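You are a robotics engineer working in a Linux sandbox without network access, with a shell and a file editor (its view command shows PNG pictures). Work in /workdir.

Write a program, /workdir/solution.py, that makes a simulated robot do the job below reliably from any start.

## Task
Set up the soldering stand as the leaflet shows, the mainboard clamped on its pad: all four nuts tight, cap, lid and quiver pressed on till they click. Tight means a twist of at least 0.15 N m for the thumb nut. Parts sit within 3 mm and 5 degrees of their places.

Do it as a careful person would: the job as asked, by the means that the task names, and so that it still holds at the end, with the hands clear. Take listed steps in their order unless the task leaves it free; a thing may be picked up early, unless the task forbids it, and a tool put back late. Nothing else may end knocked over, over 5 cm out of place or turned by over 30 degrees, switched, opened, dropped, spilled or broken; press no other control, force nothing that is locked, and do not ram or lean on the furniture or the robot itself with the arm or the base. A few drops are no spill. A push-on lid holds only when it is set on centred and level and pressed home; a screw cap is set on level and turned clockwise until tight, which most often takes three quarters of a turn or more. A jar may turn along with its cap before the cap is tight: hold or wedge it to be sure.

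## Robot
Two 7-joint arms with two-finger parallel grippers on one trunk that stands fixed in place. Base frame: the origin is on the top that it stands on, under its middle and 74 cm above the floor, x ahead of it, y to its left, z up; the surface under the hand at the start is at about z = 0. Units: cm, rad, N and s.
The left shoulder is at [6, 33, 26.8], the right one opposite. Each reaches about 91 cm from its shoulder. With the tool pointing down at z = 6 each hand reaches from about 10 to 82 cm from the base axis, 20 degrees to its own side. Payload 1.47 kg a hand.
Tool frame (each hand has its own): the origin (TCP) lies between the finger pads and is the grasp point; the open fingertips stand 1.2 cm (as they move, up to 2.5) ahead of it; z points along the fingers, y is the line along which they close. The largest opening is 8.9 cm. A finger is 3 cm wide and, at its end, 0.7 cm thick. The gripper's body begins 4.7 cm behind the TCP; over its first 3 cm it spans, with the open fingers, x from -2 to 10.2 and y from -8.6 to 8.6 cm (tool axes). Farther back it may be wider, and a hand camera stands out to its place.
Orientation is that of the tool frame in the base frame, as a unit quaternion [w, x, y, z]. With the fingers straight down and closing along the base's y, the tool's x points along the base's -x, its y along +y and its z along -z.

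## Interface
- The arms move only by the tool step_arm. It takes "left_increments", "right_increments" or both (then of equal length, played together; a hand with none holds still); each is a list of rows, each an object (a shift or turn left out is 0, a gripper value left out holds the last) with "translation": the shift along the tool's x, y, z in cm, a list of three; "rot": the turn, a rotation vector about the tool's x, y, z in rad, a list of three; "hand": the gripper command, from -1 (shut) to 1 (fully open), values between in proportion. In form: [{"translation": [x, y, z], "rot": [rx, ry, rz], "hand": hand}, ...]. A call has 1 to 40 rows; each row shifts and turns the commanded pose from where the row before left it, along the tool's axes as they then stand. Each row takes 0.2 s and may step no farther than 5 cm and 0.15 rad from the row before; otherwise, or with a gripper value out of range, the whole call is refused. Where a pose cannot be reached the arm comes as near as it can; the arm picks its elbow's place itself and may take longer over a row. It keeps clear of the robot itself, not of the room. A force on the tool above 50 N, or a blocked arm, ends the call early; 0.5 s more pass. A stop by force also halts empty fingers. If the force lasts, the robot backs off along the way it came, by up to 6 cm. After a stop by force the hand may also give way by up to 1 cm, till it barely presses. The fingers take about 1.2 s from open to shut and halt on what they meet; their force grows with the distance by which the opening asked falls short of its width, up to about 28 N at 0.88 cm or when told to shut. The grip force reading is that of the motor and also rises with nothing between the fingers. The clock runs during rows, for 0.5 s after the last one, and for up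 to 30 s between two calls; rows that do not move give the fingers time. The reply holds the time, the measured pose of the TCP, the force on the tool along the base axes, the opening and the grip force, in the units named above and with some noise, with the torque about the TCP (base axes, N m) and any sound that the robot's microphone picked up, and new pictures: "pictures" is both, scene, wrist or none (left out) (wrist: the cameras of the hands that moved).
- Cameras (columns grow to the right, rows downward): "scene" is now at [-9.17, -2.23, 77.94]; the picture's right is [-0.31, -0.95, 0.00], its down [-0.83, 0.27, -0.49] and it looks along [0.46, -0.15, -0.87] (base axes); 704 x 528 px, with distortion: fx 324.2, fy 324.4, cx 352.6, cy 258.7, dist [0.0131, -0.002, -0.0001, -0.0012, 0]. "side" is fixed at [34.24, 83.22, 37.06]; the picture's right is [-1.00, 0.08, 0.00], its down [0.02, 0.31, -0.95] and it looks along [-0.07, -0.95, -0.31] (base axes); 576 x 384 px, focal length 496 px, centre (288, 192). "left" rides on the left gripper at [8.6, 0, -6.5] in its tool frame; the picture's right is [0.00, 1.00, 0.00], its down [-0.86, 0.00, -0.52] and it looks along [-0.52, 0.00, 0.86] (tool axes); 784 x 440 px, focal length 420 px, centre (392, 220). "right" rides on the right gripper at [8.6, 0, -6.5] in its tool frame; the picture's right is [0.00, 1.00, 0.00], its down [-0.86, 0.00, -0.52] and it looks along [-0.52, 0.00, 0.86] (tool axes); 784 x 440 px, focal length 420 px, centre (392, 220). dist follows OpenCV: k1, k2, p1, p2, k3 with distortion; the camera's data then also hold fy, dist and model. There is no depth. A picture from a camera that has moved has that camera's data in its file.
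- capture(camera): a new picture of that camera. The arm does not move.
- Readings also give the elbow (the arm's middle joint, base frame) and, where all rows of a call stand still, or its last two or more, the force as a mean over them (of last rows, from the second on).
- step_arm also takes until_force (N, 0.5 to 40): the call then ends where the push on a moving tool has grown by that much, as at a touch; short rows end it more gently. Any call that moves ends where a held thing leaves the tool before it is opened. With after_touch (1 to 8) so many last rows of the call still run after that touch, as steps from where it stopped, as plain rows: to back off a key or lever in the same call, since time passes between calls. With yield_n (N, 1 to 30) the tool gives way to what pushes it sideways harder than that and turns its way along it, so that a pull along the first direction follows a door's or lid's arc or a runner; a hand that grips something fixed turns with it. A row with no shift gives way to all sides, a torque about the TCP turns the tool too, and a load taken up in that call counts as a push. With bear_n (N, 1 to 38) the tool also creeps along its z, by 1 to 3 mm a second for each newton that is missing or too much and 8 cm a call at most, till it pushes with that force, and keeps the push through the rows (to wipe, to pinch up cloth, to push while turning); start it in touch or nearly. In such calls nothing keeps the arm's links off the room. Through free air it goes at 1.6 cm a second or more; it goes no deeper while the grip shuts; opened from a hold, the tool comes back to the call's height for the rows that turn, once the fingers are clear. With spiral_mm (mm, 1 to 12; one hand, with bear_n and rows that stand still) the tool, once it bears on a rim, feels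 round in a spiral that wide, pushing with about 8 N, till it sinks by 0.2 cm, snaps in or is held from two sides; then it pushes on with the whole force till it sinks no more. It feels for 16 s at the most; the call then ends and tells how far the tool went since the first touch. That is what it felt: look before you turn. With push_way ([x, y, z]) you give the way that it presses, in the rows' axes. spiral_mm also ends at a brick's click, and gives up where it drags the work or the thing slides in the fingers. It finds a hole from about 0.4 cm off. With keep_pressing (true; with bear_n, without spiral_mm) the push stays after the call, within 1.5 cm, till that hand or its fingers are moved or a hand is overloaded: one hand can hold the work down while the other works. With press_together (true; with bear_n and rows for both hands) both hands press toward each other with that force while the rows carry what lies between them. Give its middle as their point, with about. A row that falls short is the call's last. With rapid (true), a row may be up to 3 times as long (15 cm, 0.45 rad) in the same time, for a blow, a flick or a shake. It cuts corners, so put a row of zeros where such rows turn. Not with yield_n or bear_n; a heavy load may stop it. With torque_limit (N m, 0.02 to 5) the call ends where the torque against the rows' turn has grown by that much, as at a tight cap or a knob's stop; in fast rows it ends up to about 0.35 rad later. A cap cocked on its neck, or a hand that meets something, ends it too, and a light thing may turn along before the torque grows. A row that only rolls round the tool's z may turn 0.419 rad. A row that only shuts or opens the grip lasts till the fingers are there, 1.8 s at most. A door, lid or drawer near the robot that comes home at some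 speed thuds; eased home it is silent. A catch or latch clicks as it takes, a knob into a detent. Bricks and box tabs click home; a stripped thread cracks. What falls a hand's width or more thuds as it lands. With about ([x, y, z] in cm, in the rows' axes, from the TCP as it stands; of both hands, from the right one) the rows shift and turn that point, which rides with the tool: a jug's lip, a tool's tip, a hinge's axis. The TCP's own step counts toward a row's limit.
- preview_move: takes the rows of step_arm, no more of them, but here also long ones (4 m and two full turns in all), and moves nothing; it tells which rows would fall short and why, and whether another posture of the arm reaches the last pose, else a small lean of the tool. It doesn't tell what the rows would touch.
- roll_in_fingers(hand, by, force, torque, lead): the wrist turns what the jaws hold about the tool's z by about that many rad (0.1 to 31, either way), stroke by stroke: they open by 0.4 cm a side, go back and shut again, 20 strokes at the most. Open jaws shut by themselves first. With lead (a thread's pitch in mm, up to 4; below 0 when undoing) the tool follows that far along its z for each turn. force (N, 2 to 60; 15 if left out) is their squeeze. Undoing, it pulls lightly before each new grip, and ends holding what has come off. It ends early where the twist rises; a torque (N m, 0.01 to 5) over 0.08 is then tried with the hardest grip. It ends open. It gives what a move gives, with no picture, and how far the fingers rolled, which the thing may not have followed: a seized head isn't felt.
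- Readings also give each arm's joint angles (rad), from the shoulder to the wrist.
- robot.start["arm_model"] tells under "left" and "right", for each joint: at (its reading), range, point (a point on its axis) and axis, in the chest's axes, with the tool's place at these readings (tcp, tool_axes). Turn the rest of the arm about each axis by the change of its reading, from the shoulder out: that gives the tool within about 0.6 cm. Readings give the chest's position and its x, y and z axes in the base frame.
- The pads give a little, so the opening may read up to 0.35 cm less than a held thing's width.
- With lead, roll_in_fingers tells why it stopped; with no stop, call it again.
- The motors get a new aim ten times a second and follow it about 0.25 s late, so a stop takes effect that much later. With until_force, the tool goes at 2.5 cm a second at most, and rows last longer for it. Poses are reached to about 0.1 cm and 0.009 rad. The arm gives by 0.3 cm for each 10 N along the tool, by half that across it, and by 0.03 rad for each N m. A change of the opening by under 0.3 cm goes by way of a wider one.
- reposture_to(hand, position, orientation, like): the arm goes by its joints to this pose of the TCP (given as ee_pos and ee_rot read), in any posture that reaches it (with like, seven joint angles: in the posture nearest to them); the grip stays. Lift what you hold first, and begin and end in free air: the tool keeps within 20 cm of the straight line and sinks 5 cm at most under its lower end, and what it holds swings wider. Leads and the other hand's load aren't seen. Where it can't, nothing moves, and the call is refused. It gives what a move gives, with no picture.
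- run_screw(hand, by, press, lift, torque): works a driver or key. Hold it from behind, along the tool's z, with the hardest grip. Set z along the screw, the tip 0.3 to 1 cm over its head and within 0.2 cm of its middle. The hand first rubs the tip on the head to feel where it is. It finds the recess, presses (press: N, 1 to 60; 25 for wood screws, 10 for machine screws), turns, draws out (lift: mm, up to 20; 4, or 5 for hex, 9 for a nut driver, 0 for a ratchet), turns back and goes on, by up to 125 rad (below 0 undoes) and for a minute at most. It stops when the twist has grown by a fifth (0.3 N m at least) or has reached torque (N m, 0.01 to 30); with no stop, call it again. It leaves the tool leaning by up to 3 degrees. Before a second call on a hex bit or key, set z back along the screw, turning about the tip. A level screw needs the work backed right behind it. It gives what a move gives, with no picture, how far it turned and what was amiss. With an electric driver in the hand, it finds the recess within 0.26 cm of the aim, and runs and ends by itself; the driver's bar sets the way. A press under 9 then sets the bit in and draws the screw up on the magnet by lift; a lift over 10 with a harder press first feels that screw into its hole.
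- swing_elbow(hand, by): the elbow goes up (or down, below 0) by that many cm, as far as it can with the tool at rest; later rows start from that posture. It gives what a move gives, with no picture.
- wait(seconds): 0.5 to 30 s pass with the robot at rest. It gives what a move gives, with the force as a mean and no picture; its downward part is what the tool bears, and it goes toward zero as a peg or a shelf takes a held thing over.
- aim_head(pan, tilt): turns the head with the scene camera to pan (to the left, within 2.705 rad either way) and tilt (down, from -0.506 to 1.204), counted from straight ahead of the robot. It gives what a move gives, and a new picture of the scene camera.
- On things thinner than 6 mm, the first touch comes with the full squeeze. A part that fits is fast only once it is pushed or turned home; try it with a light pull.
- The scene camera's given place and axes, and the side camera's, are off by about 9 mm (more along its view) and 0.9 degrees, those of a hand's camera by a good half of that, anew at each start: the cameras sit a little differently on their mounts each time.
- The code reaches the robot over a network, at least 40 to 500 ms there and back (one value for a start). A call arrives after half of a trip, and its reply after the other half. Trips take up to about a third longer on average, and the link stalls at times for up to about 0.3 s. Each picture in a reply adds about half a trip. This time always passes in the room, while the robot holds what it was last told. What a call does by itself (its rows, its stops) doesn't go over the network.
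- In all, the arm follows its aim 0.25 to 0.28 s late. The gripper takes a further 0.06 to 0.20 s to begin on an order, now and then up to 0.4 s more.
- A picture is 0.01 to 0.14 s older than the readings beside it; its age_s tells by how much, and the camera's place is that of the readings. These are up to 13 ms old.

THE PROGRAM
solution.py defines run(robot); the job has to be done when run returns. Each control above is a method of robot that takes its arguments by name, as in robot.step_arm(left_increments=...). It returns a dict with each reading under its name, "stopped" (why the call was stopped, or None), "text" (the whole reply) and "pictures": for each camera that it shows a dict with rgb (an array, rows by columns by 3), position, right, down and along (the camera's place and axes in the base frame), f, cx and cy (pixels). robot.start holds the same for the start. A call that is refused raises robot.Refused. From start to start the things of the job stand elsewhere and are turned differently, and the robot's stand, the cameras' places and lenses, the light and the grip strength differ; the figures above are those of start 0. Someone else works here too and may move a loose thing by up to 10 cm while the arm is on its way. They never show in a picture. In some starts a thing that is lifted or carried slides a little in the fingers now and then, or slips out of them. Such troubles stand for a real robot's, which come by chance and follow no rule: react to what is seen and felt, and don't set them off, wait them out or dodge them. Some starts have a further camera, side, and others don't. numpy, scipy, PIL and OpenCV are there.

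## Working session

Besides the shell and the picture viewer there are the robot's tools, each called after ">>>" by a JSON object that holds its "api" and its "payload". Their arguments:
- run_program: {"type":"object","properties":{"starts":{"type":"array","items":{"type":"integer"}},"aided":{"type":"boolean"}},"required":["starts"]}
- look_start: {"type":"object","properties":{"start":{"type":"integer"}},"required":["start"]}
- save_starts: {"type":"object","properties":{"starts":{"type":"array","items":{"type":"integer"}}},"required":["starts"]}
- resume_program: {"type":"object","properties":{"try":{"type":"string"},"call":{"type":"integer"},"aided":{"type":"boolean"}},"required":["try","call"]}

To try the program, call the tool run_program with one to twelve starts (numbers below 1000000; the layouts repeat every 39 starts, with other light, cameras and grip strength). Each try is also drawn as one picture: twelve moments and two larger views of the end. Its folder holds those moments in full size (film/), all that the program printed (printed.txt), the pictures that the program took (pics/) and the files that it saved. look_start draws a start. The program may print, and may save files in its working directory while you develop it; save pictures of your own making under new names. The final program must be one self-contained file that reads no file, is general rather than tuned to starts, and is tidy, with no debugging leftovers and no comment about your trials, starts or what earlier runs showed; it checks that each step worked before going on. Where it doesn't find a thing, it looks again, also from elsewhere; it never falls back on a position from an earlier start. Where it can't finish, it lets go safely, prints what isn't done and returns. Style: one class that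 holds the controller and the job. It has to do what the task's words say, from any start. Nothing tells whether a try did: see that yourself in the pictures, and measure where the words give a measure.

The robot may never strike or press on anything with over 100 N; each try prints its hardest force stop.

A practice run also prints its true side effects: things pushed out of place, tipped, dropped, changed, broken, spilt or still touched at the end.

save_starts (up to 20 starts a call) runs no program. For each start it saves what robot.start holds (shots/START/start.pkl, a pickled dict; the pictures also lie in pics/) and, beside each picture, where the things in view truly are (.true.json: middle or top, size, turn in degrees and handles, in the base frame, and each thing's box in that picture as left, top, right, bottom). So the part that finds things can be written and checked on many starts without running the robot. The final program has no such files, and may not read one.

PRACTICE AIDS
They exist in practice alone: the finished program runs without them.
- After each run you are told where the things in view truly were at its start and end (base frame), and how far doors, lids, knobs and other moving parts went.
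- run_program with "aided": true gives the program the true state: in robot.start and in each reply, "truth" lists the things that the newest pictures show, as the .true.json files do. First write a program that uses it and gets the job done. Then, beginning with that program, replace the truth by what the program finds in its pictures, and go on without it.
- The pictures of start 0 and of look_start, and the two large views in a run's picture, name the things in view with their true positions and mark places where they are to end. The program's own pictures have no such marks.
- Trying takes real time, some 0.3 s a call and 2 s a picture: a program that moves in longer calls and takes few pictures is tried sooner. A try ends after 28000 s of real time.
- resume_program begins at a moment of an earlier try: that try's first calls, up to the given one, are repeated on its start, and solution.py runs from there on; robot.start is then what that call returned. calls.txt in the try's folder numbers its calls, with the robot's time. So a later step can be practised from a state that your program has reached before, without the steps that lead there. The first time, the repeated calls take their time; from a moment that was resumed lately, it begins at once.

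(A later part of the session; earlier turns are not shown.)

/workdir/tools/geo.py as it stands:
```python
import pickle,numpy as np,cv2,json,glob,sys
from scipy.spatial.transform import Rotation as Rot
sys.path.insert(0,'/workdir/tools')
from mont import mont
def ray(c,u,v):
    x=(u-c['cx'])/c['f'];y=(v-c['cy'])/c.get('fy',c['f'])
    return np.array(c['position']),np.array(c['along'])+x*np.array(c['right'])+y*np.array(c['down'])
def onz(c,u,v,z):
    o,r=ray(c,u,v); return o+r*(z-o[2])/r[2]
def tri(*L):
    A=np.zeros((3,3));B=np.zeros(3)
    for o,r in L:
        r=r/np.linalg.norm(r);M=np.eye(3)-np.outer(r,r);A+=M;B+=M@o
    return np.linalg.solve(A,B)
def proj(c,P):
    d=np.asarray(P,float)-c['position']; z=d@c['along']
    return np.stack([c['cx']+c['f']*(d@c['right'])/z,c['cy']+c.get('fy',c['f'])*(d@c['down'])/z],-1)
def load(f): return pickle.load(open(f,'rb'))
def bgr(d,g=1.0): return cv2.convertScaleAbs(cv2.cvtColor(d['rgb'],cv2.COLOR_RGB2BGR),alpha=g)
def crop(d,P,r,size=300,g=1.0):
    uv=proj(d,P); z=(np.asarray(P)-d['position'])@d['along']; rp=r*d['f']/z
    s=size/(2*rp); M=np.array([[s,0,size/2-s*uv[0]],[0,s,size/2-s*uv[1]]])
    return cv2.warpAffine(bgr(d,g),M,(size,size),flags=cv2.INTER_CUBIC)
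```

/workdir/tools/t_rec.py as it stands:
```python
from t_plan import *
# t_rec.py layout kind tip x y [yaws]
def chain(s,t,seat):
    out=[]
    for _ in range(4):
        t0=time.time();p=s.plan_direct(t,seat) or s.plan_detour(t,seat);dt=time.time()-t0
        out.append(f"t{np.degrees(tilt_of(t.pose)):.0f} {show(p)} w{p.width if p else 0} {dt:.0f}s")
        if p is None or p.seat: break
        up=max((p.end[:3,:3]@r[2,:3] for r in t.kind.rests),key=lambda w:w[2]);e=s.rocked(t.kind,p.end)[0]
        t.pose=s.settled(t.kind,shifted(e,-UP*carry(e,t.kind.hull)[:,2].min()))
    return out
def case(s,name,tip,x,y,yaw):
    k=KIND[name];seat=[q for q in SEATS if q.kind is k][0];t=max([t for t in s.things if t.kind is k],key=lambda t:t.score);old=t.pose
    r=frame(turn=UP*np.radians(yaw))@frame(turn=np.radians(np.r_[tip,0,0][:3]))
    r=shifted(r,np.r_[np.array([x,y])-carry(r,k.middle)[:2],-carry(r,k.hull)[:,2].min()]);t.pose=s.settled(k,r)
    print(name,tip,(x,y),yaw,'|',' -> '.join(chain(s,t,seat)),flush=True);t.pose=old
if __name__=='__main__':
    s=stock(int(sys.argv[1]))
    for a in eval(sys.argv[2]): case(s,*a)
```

```bash
cd /workdir; cat src/50_plan.py src/40_survey.py
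```

```text
    # --------------------------------------------------------- planning grasps

    @staticmethod
    def holds(kind, any_way):
        """Ways to hold a part, best first: their cost, the grip's width and the tool's pose in the part's frame."""
        found = []
        for rank, grip in enumerate(kind.grips):
            leans, offsets, reaches = grip.leans, grip.offsets, grip.reaches
            if any_way:
                leans, offsets = {*range(-180, 180, 10), *leans}, {0.0, 0.7, -0.7, 1.1, -1.1, *offsets}
                reaches = sorted({*reaches, 0.4, 0.7}, reverse=True)
            fingers = hand_points(grip.width + 0.4) + UP * (fingertip(grip.width) - fingertip(grip.width + 0.4))
            for lean, offset, reach in product(leans, offsets, reaches):
                hold = (grip.axis @ hand_down(UP * grip.height, grip.spin, np.radians(lean))
                        @ frame((-offset, 0, reach - fingertip(grip.width))))
                cost = 0.4 * abs(offset) + (1.5 if any_way else 4.5) * (reaches[0] - reach) + 0.15 * rank
                cost += 2.0 * (grip.width > OPEN - 1.0)
                if distance_to(kind.solids, carry(hold, fingers)).min() > 0:
                    found.append((cost + (0 if any_way else 0.15 * leans.index(lean)), grip.width, hold))
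        return sorted(found, key=lambda entry: entry[0])

    def pose_costs(self, poses, widths, solids, need=0.07):
        """What speaks against each tool pose: its slant and a lack of room for the hand; inf if there is none."""
        costs = np.full(len(poses), np.inf)
        slant = np.arccos(np.clip(-poses[:, 2, 2], -1, 1))
        fair = np.flatnonzero((slant < 1.33) & (np.abs(poses[:, 2, 1]) < 0.55) & (poses[:, 2, 0] > -0.6))
        for width, above in [*product(widths, [0.0]), *product([max(widths)], (2.0, HOVER))]:
            if len(fair):
                fair = fair[self.hand_gap(frame(above * UP) @ poses[fair], width, solids) > need]
        if len(fair):
            room = self.hand_gap(frame(0.3 * UP) @ poses[fair], max(widths), solids)
            costs[fair] = 1.5 * slant[fair] + 2 * np.abs(poses[fair, 2, 1]) + 4 * np.maximum(0, 0.4 - room)
        return costs

    def handiest(self, arm, poses, costs, lift, known):
        """The cheapest of some tool poses that the arm can take, coming from lift off it: its cost and index."""
        outward = poses[:, :2, 3] - self.chains[arm].points[0, :2]
        costs = (costs + 3 * self.setbacks(arm, poses) + 0.15 * (1 - (poses[:, :2, 0] * unit(outward)).sum(1))
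                 + 0.04 * np.maximum(0, self.span(arm, poses) - 52))
        balls = HAND_BALLS[:, :3] @ poses[:, :3, :3].transpose(0, 2, 1) + poses[:, None, :3, 3]
        gaps = np.minimum(self.column_gap(balls, SELF_MARGINS[arm]), self.room_gap(balls)) - HAND_BALLS[:, 3]
        costs += np.where(gaps.min(1) < 0.3, np.inf, 0.6 * np.maximum(0, 2.6 - gaps.min(1)))
        best = np.inf, None
        for k in np.argsort(costs):
            if costs[k] >= best[0]:
                break
            key = (arm, *np.round(poses[k, :3, 3] / 2.5), *np.round(poses[k, :3, :3].ravel() * 12))
            if key not in known:
                hover = shifted(poses[k], lift)
                known[key] = self.posture(arm, [self.overhead(arm, hover), hover, poses[k]])[1]
            if known[key] > 0.3:
                best = min(best, (costs[k] + 0.4 * max(0.0, 1.5 - known[key]), k))
        return best

    def put_costs(self, thing, seat, puts, width, need=0.07):
        """As pose_costs, for letting go of a thing in a seat or, with none, on the mat."""
        lifted = frame(UP * (seat.drop if seat else 0.2)) @ puts
        return self.pose_costs(lifted, (width, min(OPEN, width + 0.8)), self.obstacles(thing, puts[0, :3, 3]), need)

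    def lead_in(self, seat):
        """From where a part ends to where it is sighted before it goes there."""
        return UP * HOVER if seat is None else self.seat_pose(seat)[:3, 2] * (seat.entry + 1.5)

    def plan(self, thing, seat, goals, arms, any_way=False):
        """The best way to take a thing with one hand and put it down, or None.

        goals gives the poses it may end in, and their costs, for an arm and a way to hold it.
        """
        kind, best, known = thing.kind, None, {}
        starts = thing.pose @ kind.same
        here = self.obstacles(thing, self.middle(thing))
        for cost, width, hold in self.holds(kind, any_way):
            if best and cost >= best.cost - 0.3:
                break
            picks = starts @ hold
            openings = [(self.pose_costs(picks, (width, opening), here) + 0.5 * (width + 1.4 - opening), opening)
                        for opening in np.minimum(OPEN, (width + 1.4, width + 0.7))]
            pick_costs = np.min([costs for costs, _ in openings], axis=0)
            for rank, arm in enumerate(arms):
                least, limit = cost + 0.1 * rank, best.cost if best else np.inf
                if least + pick_costs.min() >= limit:
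                    continue
                pick_cost, i = self.handiest(arm, picks, pick_costs, UP * HOVER, known)
                if least + pick_cost >= limit:
                    continue
                for ends, extra in goals(arm, hold):
                    costs = extra + self.put_costs(thing, seat, ends @ hold, width)
                    costs += ROLL_COST * (kind is NUT) * (self.span(arm, ends) < ROLL_SPAN)
                    put_cost, j = self.handiest(arm, ends @ hold, costs, self.lead_in(seat), known)
                    if least + pick_cost + put_cost < limit:
                        best = SimpleNamespace(cost=least + pick_cost + put_cost, arm=arm, seat=seat, width=width,
                                               opening=min(openings, key=lambda entry: entry[0][i])[1],
                                               start=starts[i], hold=hold, end=ends[j])
                        break
        return best

    def seat_pose(self, seat):
        return self.base.pose @ seat.pose

    def seat_poses(self, seat):
        return self.seat_pose(seat) @ spins(seat.kind.fold or 24)

    def hands_for(self, thing):
        return [arm for arm in self.arms_for(self.middle(thing)) if arm in self.calibrated]

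    def plan_direct(self, thing, seat):
        return self.plan(thing, seat, lambda arm, hold: [(self.seat_poses(seat), 0.0)], self.hands_for(thing))

    def best_end(self, thing, seat, arm, width, hold, need=0.07):
        """The cost of bringing a part, held in some way, into its seat, and how it is then turned."""
        ends = self.seat_poses(seat)
        costs = self.put_costs(thing, seat, ends @ hold, width, need)
        cost, best = self.handiest(arm, ends @ hold, costs, self.lead_in(seat), {})
        return cost, None if best is None else ends[best]

    def servers(self, thing, seat):
        """The arms that can well put a part into its seat."""
        costs = dict.fromkeys(self.calibrated, np.inf)
        for (cost, width, hold), arm in product(self.holds(thing.kind, False), self.calibrated):
            if cost < min(costs[arm] - 0.3, min(costs.values()) + 1.2):
                costs[arm] = min(costs[arm], cost + self.best_end(thing, seat, arm, width, hold)[0])
        return [arm for arm in costs if costs[arm] <= min(costs.values()) + 1.2]

    def free_spots(self, thing, arms):
        """Bare places on the mat that some arms reach with ease, best first."""
        room = np.minimum(ndimage.distance_transform_edt(self.mat) * 0.5,
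                          distance_to(self.obstacles(None if thing.shifted else thing), FLOOR))[::2, ::2].ravel()
        spots = FLOOR[::2, ::2].reshape(-1, 3)
        spans = np.array([np.linalg.norm(spots[:, :2] - self.chains[arm].points[0, :2], axis=1) for arm in arms])
        costs = np.maximum(0, np.abs(spans - 44) - 8).sum(0) + 5 * np.maximum(0, spans - 62).sum(0)
        costs += 4 * np.maximum(0, thing.kind.size + 5.5 - room) + 0.05 * np.linalg.norm(spots - self.middle(thing), axis=1)
        apart = np.minimum(self.room_gap(spots), self.column_gap(spots))
        costs += 2 * np.maximum(0, 16 - apart) + np.maximum(0, 26 - apart)
        costs[(room < thing.kind.size + 1.2) | (spots[:, 0] < 12) | (spots[:, 1] > self.room.right + BENCH_WIDTH - 10)] = np.inf
        kept = []
        for k in np.argsort(costs)[:1500]:
            if np.isfinite(costs[k]) and all(np.linalg.norm(spots[k] - spot) > 7 for spot in kept):
                kept.append(spots[k] + self.level * UP)
        return kept[:3]

    def plan_detour(self, thing, seat):
        """A way to stand a thing on the bare mat or, failing that, to lay it there on its side or as it lies."""
        kind, servers = thing.kind, self.servers(thing, seat)
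        spots = {arm: self.free_spots(thing, [arm] if arm in servers else ARMS) for arm in self.calibrated}

        def tipped(tilts):
            return lambda hold: [(frame(turn=np.radians(tilt) * hold[:3, 1]), cost) for tilt, cost in tilts]

        def goals(attitudes, arm, hold):
            rests, costs = zip(*attitudes(hold))
            rests = [shifted(rest, -np.r_[carry(rest, kind.middle)[:2], carry(rest, kind.hull)[:, 2].min()]) for rest in rests]
            return [(np.concatenate([frame(spot) @ spins(12) @ rest for rest in rests]), np.repeat(costs, 12))
                    for spot in spots[arm]]

        upright = tipped([(tilt, abs(tilt) / 12) for tilt in (0, 10, -10, 20, -20) + (30, -30) * (kind is SPACER)])
        sideways = tipped([(90, 0.0), (-90, 0.0)])
        choices = [sideways] if kind is IRON or tilt_of(thing.pose) > 2.3 else [upright]
        for attitudes in choices + [lambda hold: [(thing.pose @ same, 0.0) for same in kind.same[::4]]]:
            plan = self.plan(thing, None, lambda arm, hold: goals(attitudes, arm, hold), self.hands_for(thing), True)
            if plan:
                return plan
        return None

    # ------------------------------------------------------------ looking round

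    def obstacles(self, but=None, near=None, feet=True):
        """Solids of all that stands on the bench, or of that near a point."""
        solids = joined([FEET if feet else NOTHING, self.trays, self.racks, self.others(but, self.held)])
        if near is None:
            return solids
        size = np.hypot(np.linalg.norm(solids["half"], axis=1), solids["height"])
        return solids[np.linalg.norm(solids["pose"][:, :2, 3] - near[:2], axis=1) < size + 17]

    def hand_gap(self, poses, width, solids):
        """For each tool pose, the least distance of the hand from the bench and from some solids."""
        poses = np.reshape(poses, (-1, 4, 4))
        points = hand_points(width) @ poses[:, :3, :3].transpose(0, 2, 1) + poses[:, None, :3, 3]
        return np.minimum(distance_to(solids, points), points[..., 2] - self.level).min(1)

    def setbacks(self, arm, poses):
        """For each tool pose, how often one much like it has not worked out."""
        counts = np.zeros(len(poses))
        for pose in (pose for whose, pose in self.shunned if whose == arm):
            alike = np.linalg.norm(poses[:, :3, :3] - pose[:3, :3], axis=(1, 2)) < 0.6
            counts += (np.linalg.norm(poses[:, :3, 3] - pose[:3, 3], axis=1) < 3.0) * np.where(alike, 1.0, 0.3)
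        return counts

    def arms_for(self, point):
        """Both arms, first the one to which a point lies handier."""
        return sorted(ARMS, key=lambda arm: 7 * self.parked(arm)
                      + abs(np.linalg.norm(point[:2] - self.chains[arm].points[0, :2]) - 40))

    @staticmethod
    def aimed(point, yaw, lean, distance):
        """The tool pose whose camera looks at a point from a distance."""
        pose = hand_down((0, 0, 0), yaw, lean)
        return shifted(pose, point - carry(pose @ CAMERA_MOUNT, (0, -0.06 * distance, distance)))

    def vantages(self, arm, point, distance, count, apart, leans=(0.0, 0.5, 0.9, -0.25), but=None):
        """Some poses that the arm can take to see a point from ways well apart."""
        outward = np.arctan2(*(point - self.chains[arm].points[0])[1::-1])
        solids, chosen = self.obstacles(but, point), []
        for lean, more in [(lean, more) for more in (0, 6, 14) for lean in leans]:
            for turn in (1.9, 4.4, 3.14, 0.9, 5.4, 2.5, 3.8, 1.4, 4.9, 0.4, 5.9):
                pose = self.aimed(point, outward + turn + np.pi, lean, distance + more)
                eye = (pose @ CAMERA_MOUNT)[:3, 3]
                if (all(apart(pose @ CAMERA_MOUNT, other @ CAMERA_MOUNT) for other in chosen)
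                        and self.setbacks(arm, pose[None])[0] < 0.9
                        and self.on_bench(point + UP, eye) and ray_hits(solids, eye, point[None] + UP - eye).min(initial=9) > 0.9
                        and self.hand_gap([pose, self.overhead(arm, pose)], OPEN, self.obstacles(near=point)).min() > 2.0
                        and self.posture(arm, [self.overhead(arm, pose), pose])[1] > 0.8):
                    chosen.append(pose)
                    if len(chosen) == count:
                        return chosen
        return chosen

    def views_from(self, arm, poses):
        if poses and self.width(arm) < OPEN - 0.5 and not len(self.load[arm]):
            self.rise(arm)
            self.grip(arm, OPEN)
        return [self.look(arm) for pose in poses if self.travel(arm, pose, pictures="wrist")]

    def views_on(self, point, but=None, distance=21.0):
        """Two close views of a point, or as many as can be had."""
        def apart(one, other):
            return one[:3, 2] @ other[:3, 2] < 0.82

        views = []
        for arm in self.arms_for(point):
            poses = self.vantages(arm, point, distance, 2, apart, but=but)
            views += self.views_from(arm, poses[:2 - len(views)])
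            if len(views) == 2:
                break
        return views

    def sweep(self, aside=0.0):
        """Pictures straight down from high up, along the whole workplace."""
        views = []
        for y in self.room.right + np.linspace(18, BENCH_WIDTH - 4, 7):
            point = np.array([self.room.back - 41 + aside, y, 0.0])
            for arm in self.arms_for(point) if abs(y) > 15 else [ARMS[int(y < 0)], ARMS[int(y >= 0)]]:
                got = self.views_from(arm, [self.aimed(point, np.pi / 2, CAMERA_LEAN, 46.0)])
                views += got
                if got:
                    break
        return views

    def map_mat(self, views):
        """Let the hand cameras' view of the mat, and so of the room, replace the head's."""
        seen, mat = np.zeros((2, *self.mat.shape), bool)
        for view in views:
            shows = self.visible(view, FLOOR.reshape(-1, 3)).reshape(mat.shape)
            seen |= shows
            mat |= shows & (self.likeness(self.sample(view.colours, self.pixels(view, FLOOR)), "mat") > 0.5)
        self.mat = np.where(seen, ndimage.binary_opening(mat, np.ones((3, 3))), self.mat)
        self.room = self.room_from(self.mat)

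    def calibrate(self, arm):
        """Find how a hand's camera sits on its mount, from pictures of the base taken at many angles."""
        def apart(one, other):
            return np.linalg.norm(turn_of(one @ inverse(other))) > 0.85

        middle = self.middle(self.base)
        poses = self.vantages(arm, middle, 23.0, 4, apart, leans=(0.0, 0.3))
        poses += self.vantages(arm, middle, 25.0, 6 - len(poses), apart, leans=(1.0, 0.7))
        outward = np.arctan2(*(middle - self.chains[arm].points[0])[1::-1])
        poses.sort(key=lambda pose: (np.arctan2(pose[1, 0], pose[0, 0]) - outward + np.pi) % (2 * np.pi))
        return self.solve_mount(self.views_from(arm, poses))

    def solve_mount(self, views):
        pose, loose = self.base.pose, (self.base.pose, np.eye(4), np.array([0, 0, 10, 2e4, 2e4, 0]))
        fits = [self.fit(BASE, pose, [view], reaches=(1.8, 1.4, 1.0, 0.6, 0.4, 0.2, 0.1), prior=loose) for view in views]
        matches = [self.match(BASE, own, view, NOTHING, 0.1) for view, (own, met) in zip(views, fits) if met > 0.45]
        self.note("calibration", [round(met, 2) for _, met in fits])
        if len(matches) < 3:
            return False
        for span in (60.0, 12.0, 4.0):
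            for match in matches:
                match.span = span
            pose = self.adjust(BASE, pose, matches, calibrate=True)
        for reach in (0.3, 0.15, 0.1):
            pose = self.adjust(BASE, pose, [self.match(BASE, pose, view, NOTHING, reach) for view in views], calibrate=True)
        met = self.fit(BASE, pose, views, reaches=())[1]
        self.note(views[0].arm, "mount", self.mount[views[0].arm][:3, 3].round(2), turn_of(self.mount[views[0].arm]).round(4),
                  "base", pose[:3, 3].round(3), turn_of(pose).round(4), round(met, 2))
        if met > 0.5:
            self.level = (pose[2, 3] + self.level * len(self.calibrated)) / (1 + len(self.calibrated))
            self.base.pose = laid_flat(pose, self.level)
            self.calibrated.add(views[0].arm)
        return met > 0.5

    def take_stock(self, views):
        """Find the trays and the parts in the views of a sweep."""
        for kind in KINDS[1:]:
            hidden = self.solids_of(self.things)
            for thing in self.find(kind, views, hidden, kind.count):
                if kind in TRAYS:
                    fits = [(*self.identify(tray, views, self.middle(thing), hidden), tray) for tray in TRAYS]
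                    pose, _, tray = max(fits, key=lambda fit: fit[1])
                    self.trays = joined([self.trays, placed(tray.solids, laid_flat(pose, self.level))])
                else:
                    self.things.append(thing)
                    if thing.score > SURE and carry(thing.pose, kind.hull)[:, 2].min() > kind.lies - 0.4:
                        self.racks = joined([self.racks, placed(kind.rack, thing.pose)])

    def level_under(self, point):
        """The height of the mat or the tray under a point."""
        return TRAY_TOP if distance_to(self.trays, np.r_[point[:2], self.level + TRAY_TOP / 2]) < 0 else 0.0

    def settled(self, kind, pose):
        """A fitted pose, laid flat where it is nearly so.

        A round part is turned to show its tilt about its own y or, lying flat, to face away from the nearer arm's foot.
        """
        if kind.reversible and pose[2, 2] < 0:
            pose = pose @ kind.same[len(kind.same) // 2]
        for level in [self.level_under(pose[:3, 3])] + [kind.lies] * bool(len(kind.rack)):
            flat = laid_flat(pose, self.level + level - kind.hull[:, 2].min())
            rises = (carry(pose, kind.hull) - carry(flat, kind.hull))[:, 2]
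            if np.ptp(rises) < 0.34 and abs(rises.mean()) < 0.25:
                flat = shifted(flat, (carry(pose, kind.middle) - carry(flat, kind.middle)) * [1, 1, 0])
                x, y, _ = min(flat[:3, 3] - FEET["pose"][:, :3, 3], key=np.linalg.norm)
                return flat if kind.fold else frame(flat[:3, 3], UP * np.arctan2(y, x))
        return pose if kind.fold else pose @ frame(turn=UP * np.arctan2(pose[2, 1], pose[2, 0]))

    def others(self, *things):
        return self.solids_of(other for other in self.things if all(other is not thing for thing in things))

    def dressed_base(self):
        """The base's kind, with what is seated on it hiding its paint and its edges."""
        worn = placed(self.solids_of(thing for thing in self.things if thing.seat), inverse(self.base.pose))
        worn["paint"], worn["skip"] = "", "S"
        return SimpleNamespace(**dict(vars(BASE), solids=joined([BASE.solids, worn])))

    def forget(self, thing):
        self.things = [other for other in self.things if other is not thing]

    def relocate(self, thing, pose):
        """Note a thing's new pose; the base takes along what is seated on it."""
        for other in self.things if thing is self.base else ():
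            if other.seat:
                other.pose = pose @ inverse(thing.pose) @ other.pose
        thing.pose = pose

    def locate(self, thing):
        """Look closely at where a thing should be, and round about; tells whether it was found."""
        kind, pose, hidden = self.dressed_base(), thing.pose, NOTHING
        if thing is not self.base:
            kind, hidden = thing.kind, self.solids_of(other for other in self.things if other is not thing
                                                      and (other.seen or other.score > max(SURE, thing.score)))
        for _ in range(2):
            middle = carry(pose, kind.middle)
            views = self.views_on(middle, thing, max(21.0, 2.2 * kind.size))
            pose, thing.score = self.identify(kind, views, middle, hidden, known=pose)
            self.note("locate", kind.name, pose[:3, 3].round(2), round(np.degrees(tilt_of(pose))), round(thing.score, 2))
            if thing.score > SURE:
                self.relocate(thing, self.settled(kind, pose))
                thing.seen, own = True, self.solids_of([thing])
                self.things = [other for other in self.things if other is thing or other is self.base or other.seat
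                               or (distance_to(own, carry(other.pose, other.kind.cores)) < 0).mean(1).max() < 0.2]
                return True
            nearby = self.find(kind, views, hidden, 1)
            if not nearby or nearby[0].score < SURE - 0.1:
                break
            pose = nearby[0].pose
        return False

    def check_neighbours(self, thing):
        """Look closely at what seems to be in a thing's way, and forget what is not there."""
        for other in list(self.things):
            near = np.linalg.norm(self.middle(other) - self.middle(thing)) < thing.kind.size + other.kind.size + 5
            if near and other is not thing and other is not self.base and not other.seat and not self.locate(other):
                self.forget(other)

    def find_base(self):
        """Look for the base where it was, or else all over the workplace."""
        if self.locate(self.base):
            return True
        for aside in SWEEPS:
            for found in self.find(self.dressed_base(), self.sweep(aside), NOTHING, 1):
                self.relocate(self.base, found.pose)
                if self.locate(self.base):
                    return True
        return False

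    def seek(self, seat):
        """A loose part for a seat, looked at closely; None if several sweeps show none."""
        kind, place = seat.kind, self.seat_pose(seat)[:3, 3]
        for aside in (None, *SWEEPS):
            if aside is None:
                guesses = [thing for thing in self.things if thing.kind is kind and thing.seat is None]
            else:
                sure = self.solids_of(thing for thing in self.things if thing.seat or thing.score > SURE + 0.1)
                guesses = self.find(kind, self.sweep(aside), sure, 4)
            for thing in sorted(guesses, key=lambda thing: 0.2 * thing.misses - thing.score
                                - 9 * (np.linalg.norm(thing.pose[:3, 3] - place) < kind.size + 2)):
                self.forget(thing)
                if self.locate(thing):
                    self.things.append(thing)
                    return thing
        return None
```

```bash
cd /workdir; cat tools/t_st.py; cat tools/vis.py | head -60; awk '/^#32[89] |^#33[0-9] |^#34[0-6] /' runs/027_start262/log.txt | cut -c1-260; sed -n '/===== 6 bar/,/===== 7 bar/p' runs/027_start269/printed.txt | cut -c1-200
```

```text
from t_rec import *
# t_st.py run:K[:x,y] ... = plan seat K from a run's state, with 3 shuns
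for a in sys.argv[1:]:
    run,k,*xy=a.split(':');s,L,view=replay(run,f'state{k}.pkl');s.note=lambda *a:None;seat=SEATS[int(k)];s.shunned=[]
    c=[t for t in s.things if t.kind is seat.kind and t.seat is None]
    t=min(c,key=lambda t:np.linalg.norm(t.pose[:2,3]-eval(xy[0]))) if xy else max(c,key=lambda t:t.score)
    t.pose=s.settled(t.kind,t.pose);print(a,t.kind.name,t.pose[:3,3].round(1))
    for i in range(3):
        t0=time.time();p=s.plan_direct(t,seat);d=s.plan_detour(t,seat) if p is None or p.cost>4.5 else None
        print('  ',show(p),p and inverse(p.hold)[:3,3].round(2),'|',show(d),f'{time.time()-t0:.0f}s',flush=True);p=d or p
        if p is None: break
        s.shunned.append((p.arm,p.start@p.hold))
import sys,time; sys.path.insert(0,'/workdir/tools'); sys.path.insert(0,'/workdir')
from geo import load,mont,glob,json
from solution import *
np.set_printoptions(suppress=True,linewidth=160,precision=2)
def stand(n):
    return SolderingStand(SimpleNamespace(start=load(f'/workdir/shots/{n%39}/start.pkl')))
def draw(s,view,kind,pose,size=220,r=None,g=1.3,txt='',hidden=NOTHING):
    c=carry(pose,kind.middle);eye=s.camera(view)[:3,3];u=s.pixels(view,c);r=r or kind.size*1.15+.6
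    k=size/(2*r*420/np.linalg.norm(c-eye));A=np.array([[k,0,size/2-k*u[0]],[0,k,size/2-k*u[1]]])
    im=cv2.warpAffine(cv2.convertScaleAbs(view.image[...,::-1],alpha=g),A,(size,size),flags=cv2.INTER_CUBIC)
    m=s.match(kind,pose,view,hidden,0.)
    if m:
        for p in s.pixels(view,carry(pose,m.points))@A[:,:2].T+A[:,2]: cv2.circle(im,(int(p[0]*8),int(p[1]*8)),7,(255,0,255),-1,cv2.LINE_AA,3)
    cv2.putText(im,txt,(2,12),0,.4,(0,255,255),1)
    return im
def classmap(s,view):
    cols=dict(mat=(60,90,60),white=(230,230,230),grey=(255,200,120),slate=(120,120,120),black=(200,0,200),red=(0,0,255),orange=(0,120,255),gold=(0,180,220),yellow=(0,255,255),blue=(255,80,0),green=(0,255,0))
    out=np.zeros(view.image.shape,np.uint8)
    for p,c in cols.items(): out[s.likeness(view.colours,p)>.5]=c
    return out
def survey(n):
    s=stand(n);sv=load(sorted(glob.glob(f'/workdir/runs/*_start{n}/survey.pkl'))[-1]);s.room=SimpleNamespace(**sv['room'])
    return s,[s.view_of(w['arm'],w['pic'],8.88) for w in sv['views']]
import os
KIND={k.name:k for k in KINDS}
import solution
def looks(s,d):
    L=json.load(open(d+'/looks.json'));P=[f for f in sorted(glob.glob(d+'/pics/*.json')) if 'scene' not in f and 'side' not in f and 'true' not in f];C=[json.load(open(f)) for f in P]
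    def view(i):
        l=L[i];k=min(range(len(P)),key=lambda k:np.abs(np.subtract(C[k]['position'],l['position'])).sum()+1e-4*abs(k-i));c=dict(C[k]);c['rgb']=cv2.imread(P[k][:-5]+'.png')[...,::-1].copy()
        v=s.view_of(l['arm'],c,l['width']);v.log=l;v.file=P[k][:-5]+'.png';return v
    return L,view
def replay(run,state='state0.pkl'):
    d=glob.glob(f'/workdir/runs/{run}*')[0];s=stand(int(d.split('start')[-1]));solution._restore(s,load(state if '/' in state else f'{d}/{state}'))
    return s,*looks(s,d)
def plane(s,v,pose,hx,hy,z,k=20,g=1.3):
    X,Y=np.meshgrid(np.arange(-hx,hx,1/k),np.arange(hy,-hy,-1/k));P=carry(pose,np.stack([X,Y,X*0+z],-1))
    return cv2.convertScaleAbs(cv2.remap(v.image[...,::-1].copy(),*np.float32(np.moveaxis(s.pixels(v,P),-1,0)),cv2.INTER_CUBIC),alpha=g)
def overlay(s,v,items,g=1.5):
    im=cv2.convertScaleAbs(v.image[...,::-1],alpha=g)
    for kind,pose,hidden in items:
        m=s.match(kind,pose,v,hidden,0.)
        if m:
            for p,q in zip(s.pixels(v,carry(pose,m.points)),m.weight**.5/(1+(m.miss/1.2)**4)): cv2.circle(im,(int(p[0]*8),int(p[1]*8)),9,(0,255,0) if q>.5 else (0,0,255),-1,cv2.LINE_AA,3)
    return im
#328 t1036.8 step_arm l n1 approach<travel<views_from<v {} -> [6.94, -10.03, 12.41] F[-0.4, -0.9, -0.3] w8.86 g0.1 q[1.16, 0.0, 0.29, 2.38, 0.37, 0.75, 1.45] | None | 
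#329 t1043.0 step_arm r n1 grip<hover_over<make_room<fi {} -> [32.04, -33.01, 51.39] F[0.6, 0.5, 0.3] w3.06 g0.0 q[0.0, -0.5, -0.0, 1.65, -0.0, 2.0, 0.87] | None | 
#330 t1043.9 step_arm l n1 rise<park<travel<hover_over< {} -> [8.2, -10.48, 13.72] F[0.2, -0.3, 0.5] w8.86 g0.0 q[1.14, -0.0, 0.28, 2.34, 0.35, 0.8, 1.44] | None | 
#331 t1045.5 reposture_to l n0 swing<swing<assume<park<trav {} -> [34.08, 3.4, 33.63] F[0.0, -0.7, 0.4] w8.86 g0.1 q[0.56, -0.25, 0.15, 2.0, 0.19, 1.4, 1.43] | None | 
#332 t1047.1 reposture_to l n0 swing<swing<assume<park<trav {} -> [32.15, 32.94, 51.4] F[-0.2, 0.5, -1.0] w8.86 g0.1 q[-0.02, -0.5, 0.0, 1.65, 0.01, 2.0, 1.44] | None | 
#333 t1049.8 reposture_to r n0 swing<assume<approach<travel {} -> [26.66, -11.08, 13.96] F[0.5, -0.2, 0.1] w3.06 g0.0 q[0.79, -0.46, 0.03, 2.75, 0.01, 0.85, -0.77] | None | 
#334 t1050.9 step_arm r n2 approach<travel<hover_over<m {} -> [26.67, -10.9, 9.33] F[-0.3, -0.1, -0.5] w3.06 g0.1 q[0.79, -0.33, 0.03, 2.8, 0.01, 0.67, -0.76] | None | 
#335 t1053.1 step_arm r n7 lower<close_on<make_room<fil {'until_force': 4.0} -> [26.59, -11.03, 6.18] F[0.3, -0.3, 0.0] w3.06 g0.0 q[0.79, -0.23, 0.04, 2.84, 0.01, 0.53, -0.76] | None | 
#336 t1056.2 step_arm r n12 lower<close_on<make_room<fil {'until_force': 3.0} -> [26.72, -11.11, 4.76] F[-0.3, 0.6, 0.2] w3.06 g0.0 q[0.78, -0.17, 0.04, 2.84, 0.01, 0.47, -0.76] | None | 
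#337 t1057.7 step_arm r n1 grip<close_on<make_room<fill {} -> [26.54, -11.15, 4.73] F[-3.5, -0.5, 1.0] w1.77 g27.4 q[0.78, -0.17, 0.04, 2.85, 0.01, 0.47, -0.76] | None | 
#338 t1059.3 step_arm r n17 lower<make_room<fill<_fill2< {'until_force': 12.0} -> [26.54, -11.15, 4.73] F[-0.4, -0.4, 0.4] w1.77 g28.0 q[0.78, -0.17, 0.04, 2.85, 0.01, 0.47, -0.76] | row 4 (right hand): TOUCH | 
#339 t1060.6 step_arm r n1 grip<let_go<make_room<fill<_ {} -> [26.54, -11.15, 4.73] F[0.5, -0.3, -0.3] w3.08 g0.0 q[0.78, -0.17, 0.04, 2.85, 0.01, 0.47, -0.76] | None | 
#340 t1062.3 step_arm r n5 let_go<make_room<fill<_fill2 {} -> [26.49, -11.22, 9.4] F[0.4, 0.1, -0.5] w3.08 g0.0 q[0.78, -0.35, 0.04, 2.82, 0.02, 0.67, -0.77] | None | 
#341 t1063.5 step_arm r n2 rise<views_from<views_on<loc {} -> [26.45, -11.06, 14.35] F[0.1, -0.1, -0.1] w3.08 g0.1 q[0.78, -0.48, 0.04, 2.76, 0.02, 0.86, -0.76] | None | 
#342 t1065.2 step_arm r n1 grip<views_from<views_on<loc {} -> [26.44, -11.06, 14.31] F[1.0, -0.3, 0.7] w8.88 g0.2 q[0.78, -0.48, 0.04, 2.76, 0.02, 0.86, -0.76] | None | 
#343 t1066.9 reposture_to r n0 swing<assume<approach<travel {} -> [17.28, -17.13, 25.48] F[-0.2, 1.3, -0.5] w8.88 g0.0 q[0.96, -1.06, -0.0, 2.73, -0.0, 1.47, -1.5] | None | 
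#344 t1067.8 step_arm r n1 look<views_from<views_on<loc {} -> [17.28, -17.13, 25.48] F[-0.4, 0.2, 0.6] w8.88 g0.0 q[0.96, -1.06, -0.0, 2.73, -0.0, 1.47, -1.5] | None | 
#345 t1072.2 reposture_to r n0 swing<assume<approach<travel {} -> [25.35, -29.75, 25.38] F[0.0, -0.1, -0.5] w8.88 g0.0 q[0.17, -1.05, -0.0, 2.72, -0.0, 1.47, 1.5] | None | 
#346 t1073.1 step_arm r n1 look<views_from<views_on<loc {} -> [25.35, -29.73, 25.38] F[-0.4, 0.2, 0.2] w8.88 g0.0 q[0.18, -1.05, -0.0, 2.72, -0.0, 1.47, 1.49] | None | 
466.8 #199 ===== 6 bar
480.7 #205 locate bar [44.1  15.53  1.3 ] 1 0.85
480.7 #205 plan bar left direct 0.99 [0.   0.   2.32] lean 0 slants [0, 0] to [33.2 -7.6  2.1] 0 
486.1 #208 follow bar [-0.01  0.   -0.  ] -0.004 0.83
493.4 #211 hold bar [-0.05 -0.    2.07] change [-0.02 -0.   -0.  ] [-0.     0.001 -0.004] 0.81
502.4 #215 hold bar [-0.05 -0.01  2.09] change [ 0.   -0.01  0.02] [-0.    -0.001 -0.   ] 0.87
502.4 #215 follow base [-0.03 -0.03 -0.01] 0.001 0.64
508.1 #217    short [-0.02 -0.09  0.12] [0.2, -0.4, 0.3] nd): the force on the tool changed by as muc 
524.0 #225 examine bar [-0.07 -0.06  0.03] 0.1 0.85
524.0 #225 ===== 7 bar
```

```bash
cd /workdir; sed -n 1,330p src/10_parts.py | grep -n "Grip\|def \|Kind\|kind(" | head -60; grep -n "BAR = " -A12 src/10_parts.py; grep -n "^BASE = " -A22 src/10_parts.py
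```

```text
9:def solid(x, y, bottom, top, half, hole=0.0, paint="", skip="", shade=0, pose=np.eye(4)):
20:def placed(solids, pose):
26:def joined(groups):
30:def ray_hits(solids, eye, rays, shrink=0.0):
38:    def span(half):
54:def distance_to(solids, points):
59:    def corner(a, b):
67:def rims(solids, spacing, every=False):
92:def flanks(solids, eye, spacing):
112:def outline_of(corners, level, spacing):
122:def carry_edges(pose, edges):
128:def fingers(width, margin=0.0):
135:def hand_points(width):
176:Grip = namedtuple("Grip", "width height reaches spin leans offsets axis",
178:Grip.__doc__ = """How a part is held: across a width, at a height on an axis, the fingertips reaching so far
182:def kind(name, solids, area, fold=0, count=1, tips=(0,), lies=0.25, grips=(), reversible=False, rack=(), drawn=(),
215:def wall(place, height, half, thick):
219:BASE = kind("base", [
225:    grips=[Grip(1.66, 3.3, (1.1,), spin, (0,), (0.0,), frame((*SPINDLE, 0))) for spin in np.arange(8) * np.pi / 4])
226:TRAYS = [kind("tray", [solid(0, 0, 0, TRAY_TOP, (14, half), paint="white", skip="BS", shade=1)],
228:PAD = kind("pad", [
232:    area=50, fold=2, grips=[Grip(5.8, 0.6, (0.38, 0.27, 0.15), offsets=(0.0, 0.7, -0.7, 1.5, -1.5, 2.3, -2.3)),
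233:                            Grip(8.38, 0.6, (0.3,), np.pi / 2, (0,), (0.0,))])
237:BOARD = kind("mainboard", [
242:    area=24, fold=1, lies=1.3, grips=[Grip(4.3, -0.15, (0.5, 0.35, -0.02), spin, (0, 10, -10, 20, -20, 30, -30, 40), (0.0, 0.7, -0.7, 1.2, -1.2))
245:BAR = kind("bar", [
248:    area=14, fold=2, count=2, lies=1.3, reversible=True, grips=[Grip(1.36, 0.25, (0.45, 0.15), np.pi / 2)],
250:SPACER = kind("spacer", [solid(0, 0, 0, 1.045, 0.695, 0.355, "black", "b", (0, 1))],
252:              grips=[Grip(1.4, 0.6, (0.35, 0.15, 0.03, -0.08), 0.0, (0, 10, -10, 15, -15, 20, -20, 30), (0.0, 0.35, -0.35, 0.9, -0.9))])
253:NUT = kind("nut", [
255:    area=3.8, count=4, tips=(0, 40, 90, 180), grips=[Grip(2.16, 0.85, (0.55, 0.25), 0.0, (0,), (0.0,))])
256:TIN = kind("tin", [
258:    solid(0, 0, 1.68, 1.692, 1.61, 0, "white", "BS", 1)], area=12, tips=(0, 90), grips=[Grip(3.74, 1.3, (0.6, 0.4))])
259:REEL = kind("reel", [
262:    area=22, tips=(0, 90), reversible=True, grips=[Grip(5.24, 1.6, (1.2, 0.7, 0.2))])
263:CAP = kind("cap", [solid(0, 0, 0, 1.19, 1.28, paint="black")],
264:           area=5.8, tips=(0, 90), grips=[Grip(2.56, 0.7, (0.45, 0.2))])
265:WIPER = kind("wiper", [solid(0, 0, 0, 1.3, (2.18, 1.585), paint="yellow")], area=15.5, fold=2,
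266:             grips=[Grip(3.2, 1.0, (0.35, 0.25)), Grip(4.4, 1.0, (0.35, 0.25), np.pi / 2)])
267:POT = kind("pot", [
269:    solid(0, 0, 2.1, 2.8, 2.16, 1.93, skip="Bb")], area=10, grips=[Grip(4.8, 1.5, (0.7, 0.4))])
270:LID = kind("lid", [
272:    solid(0, 0, 0.75, 1.0, 2.3, 1.53, "black", "TBSb")], area=19, tips=(0, 180), grips=[Grip(4.99, 0.6, (0.4, 0.2))])
273:QUIVER = kind("quiver", [
276:    grips=[Grip(1.9, 3.3, (1.1, 0.6), spin) for spin in (-np.pi / 2, np.pi / 2)]
277:    + [Grip(2.75, 1.3, (0.5, 0.3), spin) for spin in (0, np.pi, -np.pi / 2, np.pi / 2)]
278:    + [Grip(1.9, 2.8, (1.1,), spin, offsets=(0.0,), axis=QUIVER_TUBE) for spin in (0, np.pi)])
279:IRON = kind("iron", [
282:    grips=[Grip(1.5, 11.4, (0.9, 0.6, 0.3, 0.1, -0.2, -0.45), 0.0, (-35, -42, -50, -60, -75, -90, 60, 75), (0.0,))],
245:BAR = kind("bar", [
246-    solid(0, 0, 0, 0.5, (0.68, 5.0), paint="grey", skip="S"),
247-    *[solid(0, y, 0.48, 0.5, 0.38, skip="BS", shade=-1) for y in (-4, 4)]],
248-    area=14, fold=2, count=2, lies=1.3, reversible=True, grips=[Grip(1.36, 0.25, (0.45, 0.15), np.pi / 2)],
249-    rack=[solid(0, y, -0.8, 0, (3.5, 0.4)) for y in (-2.1, 2.1)])
250-SPACER = kind("spacer", [solid(0, 0, 0, 1.045, 0.695, 0.355, "black", "b", (0, 1))],
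251-              area=1.8, count=4, tips=(0, 90), reversible=True,
252-              grips=[Grip(1.4, 0.6, (0.35, 0.15, 0.03, -0.08), 0.0, (0, 10, -10, 15, -15, 20, -20, 30), (0.0, 0.35, -0.35, 0.9, -0.9))])
253-NUT = kind("nut", [
254-    solid(0, 0, 0.4, 1.3, 1.08, 0.31, "gold", "b", (0, 1)), solid(0, 0, 0, 0.4, 0.65, 0.31, "gold", "Tt")],
255-    area=3.8, count=4, tips=(0, 40, 90, 180), grips=[Grip(2.16, 0.85, (0.55, 0.25), 0.0, (0,), (0.0,))])
256-TIN = kind("tin", [
257-    solid(0, 0, 1.0, 1.69, 1.87, paint="orange"), solid(0, 0, 0, 1.0, 1.81, paint="orange", skip="T"),
219:BASE = kind("base", [
220-    solid(0, 0, 0, BASE_TOP, (14.5, 7), paint="slate", skip="S"),
221-    wall((-1.5, 0), 0.25, (4.45, 3.15), 0.15), wall(TIN_WELL, 0.5, 2.3, 0.23), wall(POT_WELL, 0.5, 2.8, 0.345),
222-    wall(WIPER_WELL, 0.48, (2.46, 1.865), 0.165), wall(QUIVER_WELL, 0.57, (1.7, 1.7), 0.235),
223-    solid(*SPINDLE, BASE_TOP, 4.0, 0.83, skip="B", shade=1), solid(*SPINDLE, 4.0, 4.7, 0.43, skip="B", shade=1),
224-    *[solid(*stud, BASE_TOP, STUD_TOP, 0.3, skip="BT", shade=1) for stud in STUDS]], area=410, fold=1, lies=0.0,
225-    grips=[Grip(1.66, 3.3, (1.1,), spin, (0,), (0.0,), frame((*SPINDLE, 0))) for spin in np.arange(8) * np.pi / 4])
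226-TRAYS = [kind("tray", [solid(0, 0, 0, TRAY_TOP, (14, half), paint="white", skip="BS", shade=1)],
227-              area=500, fold=2, count=2, lies=0.0) for half in (9.5, 10.0)]
228-PAD = kind("pad", [
229-    solid(0, 0, 0, 0.73, (4.19, 2.9), paint="red", skip="S"),
230-    *[solid(x, 0, 0.73, 0.98, (0.255, 1.96), paint="red", skip="TBS") for x in (-3.52, 3.52)],
231-    *[solid(x, y, 0.73, 0.98, (0.85, 0.19), paint="red", skip="TBS") for x in (-2.31, 2.31) for y in (-2.6, 2.6)]],
232-    area=50, fold=2, grips=[Grip(5.8, 0.6, (0.38, 0.27, 0.15), offsets=(0.0, 0.7, -0.7, 1.5, -1.5, 2.3, -2.3)),
233-                            Grip(8.38, 0.6, (0.3,), np.pi / 2, (0,), (0.0,))])
234-BOARD_EDGE = [(-3.06, 2.07), (2.8, 1.97), (2.79, 2.23), (3.14, 2.23), (2.89, -1.64), (2.46, -1.8), (2.4, -2.13),
235-              (-1.0, -2.09), (-1.11, -1.37), (-1.68, -1.37), (-1.72, -1.85), (-2.64, -1.83), (-2.72, -1.42),
236-              (-3.12, -1.37), (-3.1, -0.92), (-2.96, -0.85)]
237-BOARD = kind("mainboard", [
238-    solid(0, 0, -0.22, -0.12, (2.95, 2.0), paint="board", skip="TBS"),
239-    solid(-0.136, -0.66, -0.12, -0.118, (0.376, 0.376), skip="BS", shade=1),
240-    solid(-0.6, 0.71, -0.12, 0.03, (0.556, 0.565), skip="BS"), solid(-1.92, 0.58, -0.12, 0.035, (0.655, 0.765), skip="BS"),
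241-    solid(1.1, -1.74, -0.12, 0.21, (0.35, 0.575), skip="BS"), solid(0.79, 1.73, -0.12, 0.175, (0.6, 0.235), skip="BS")],
```

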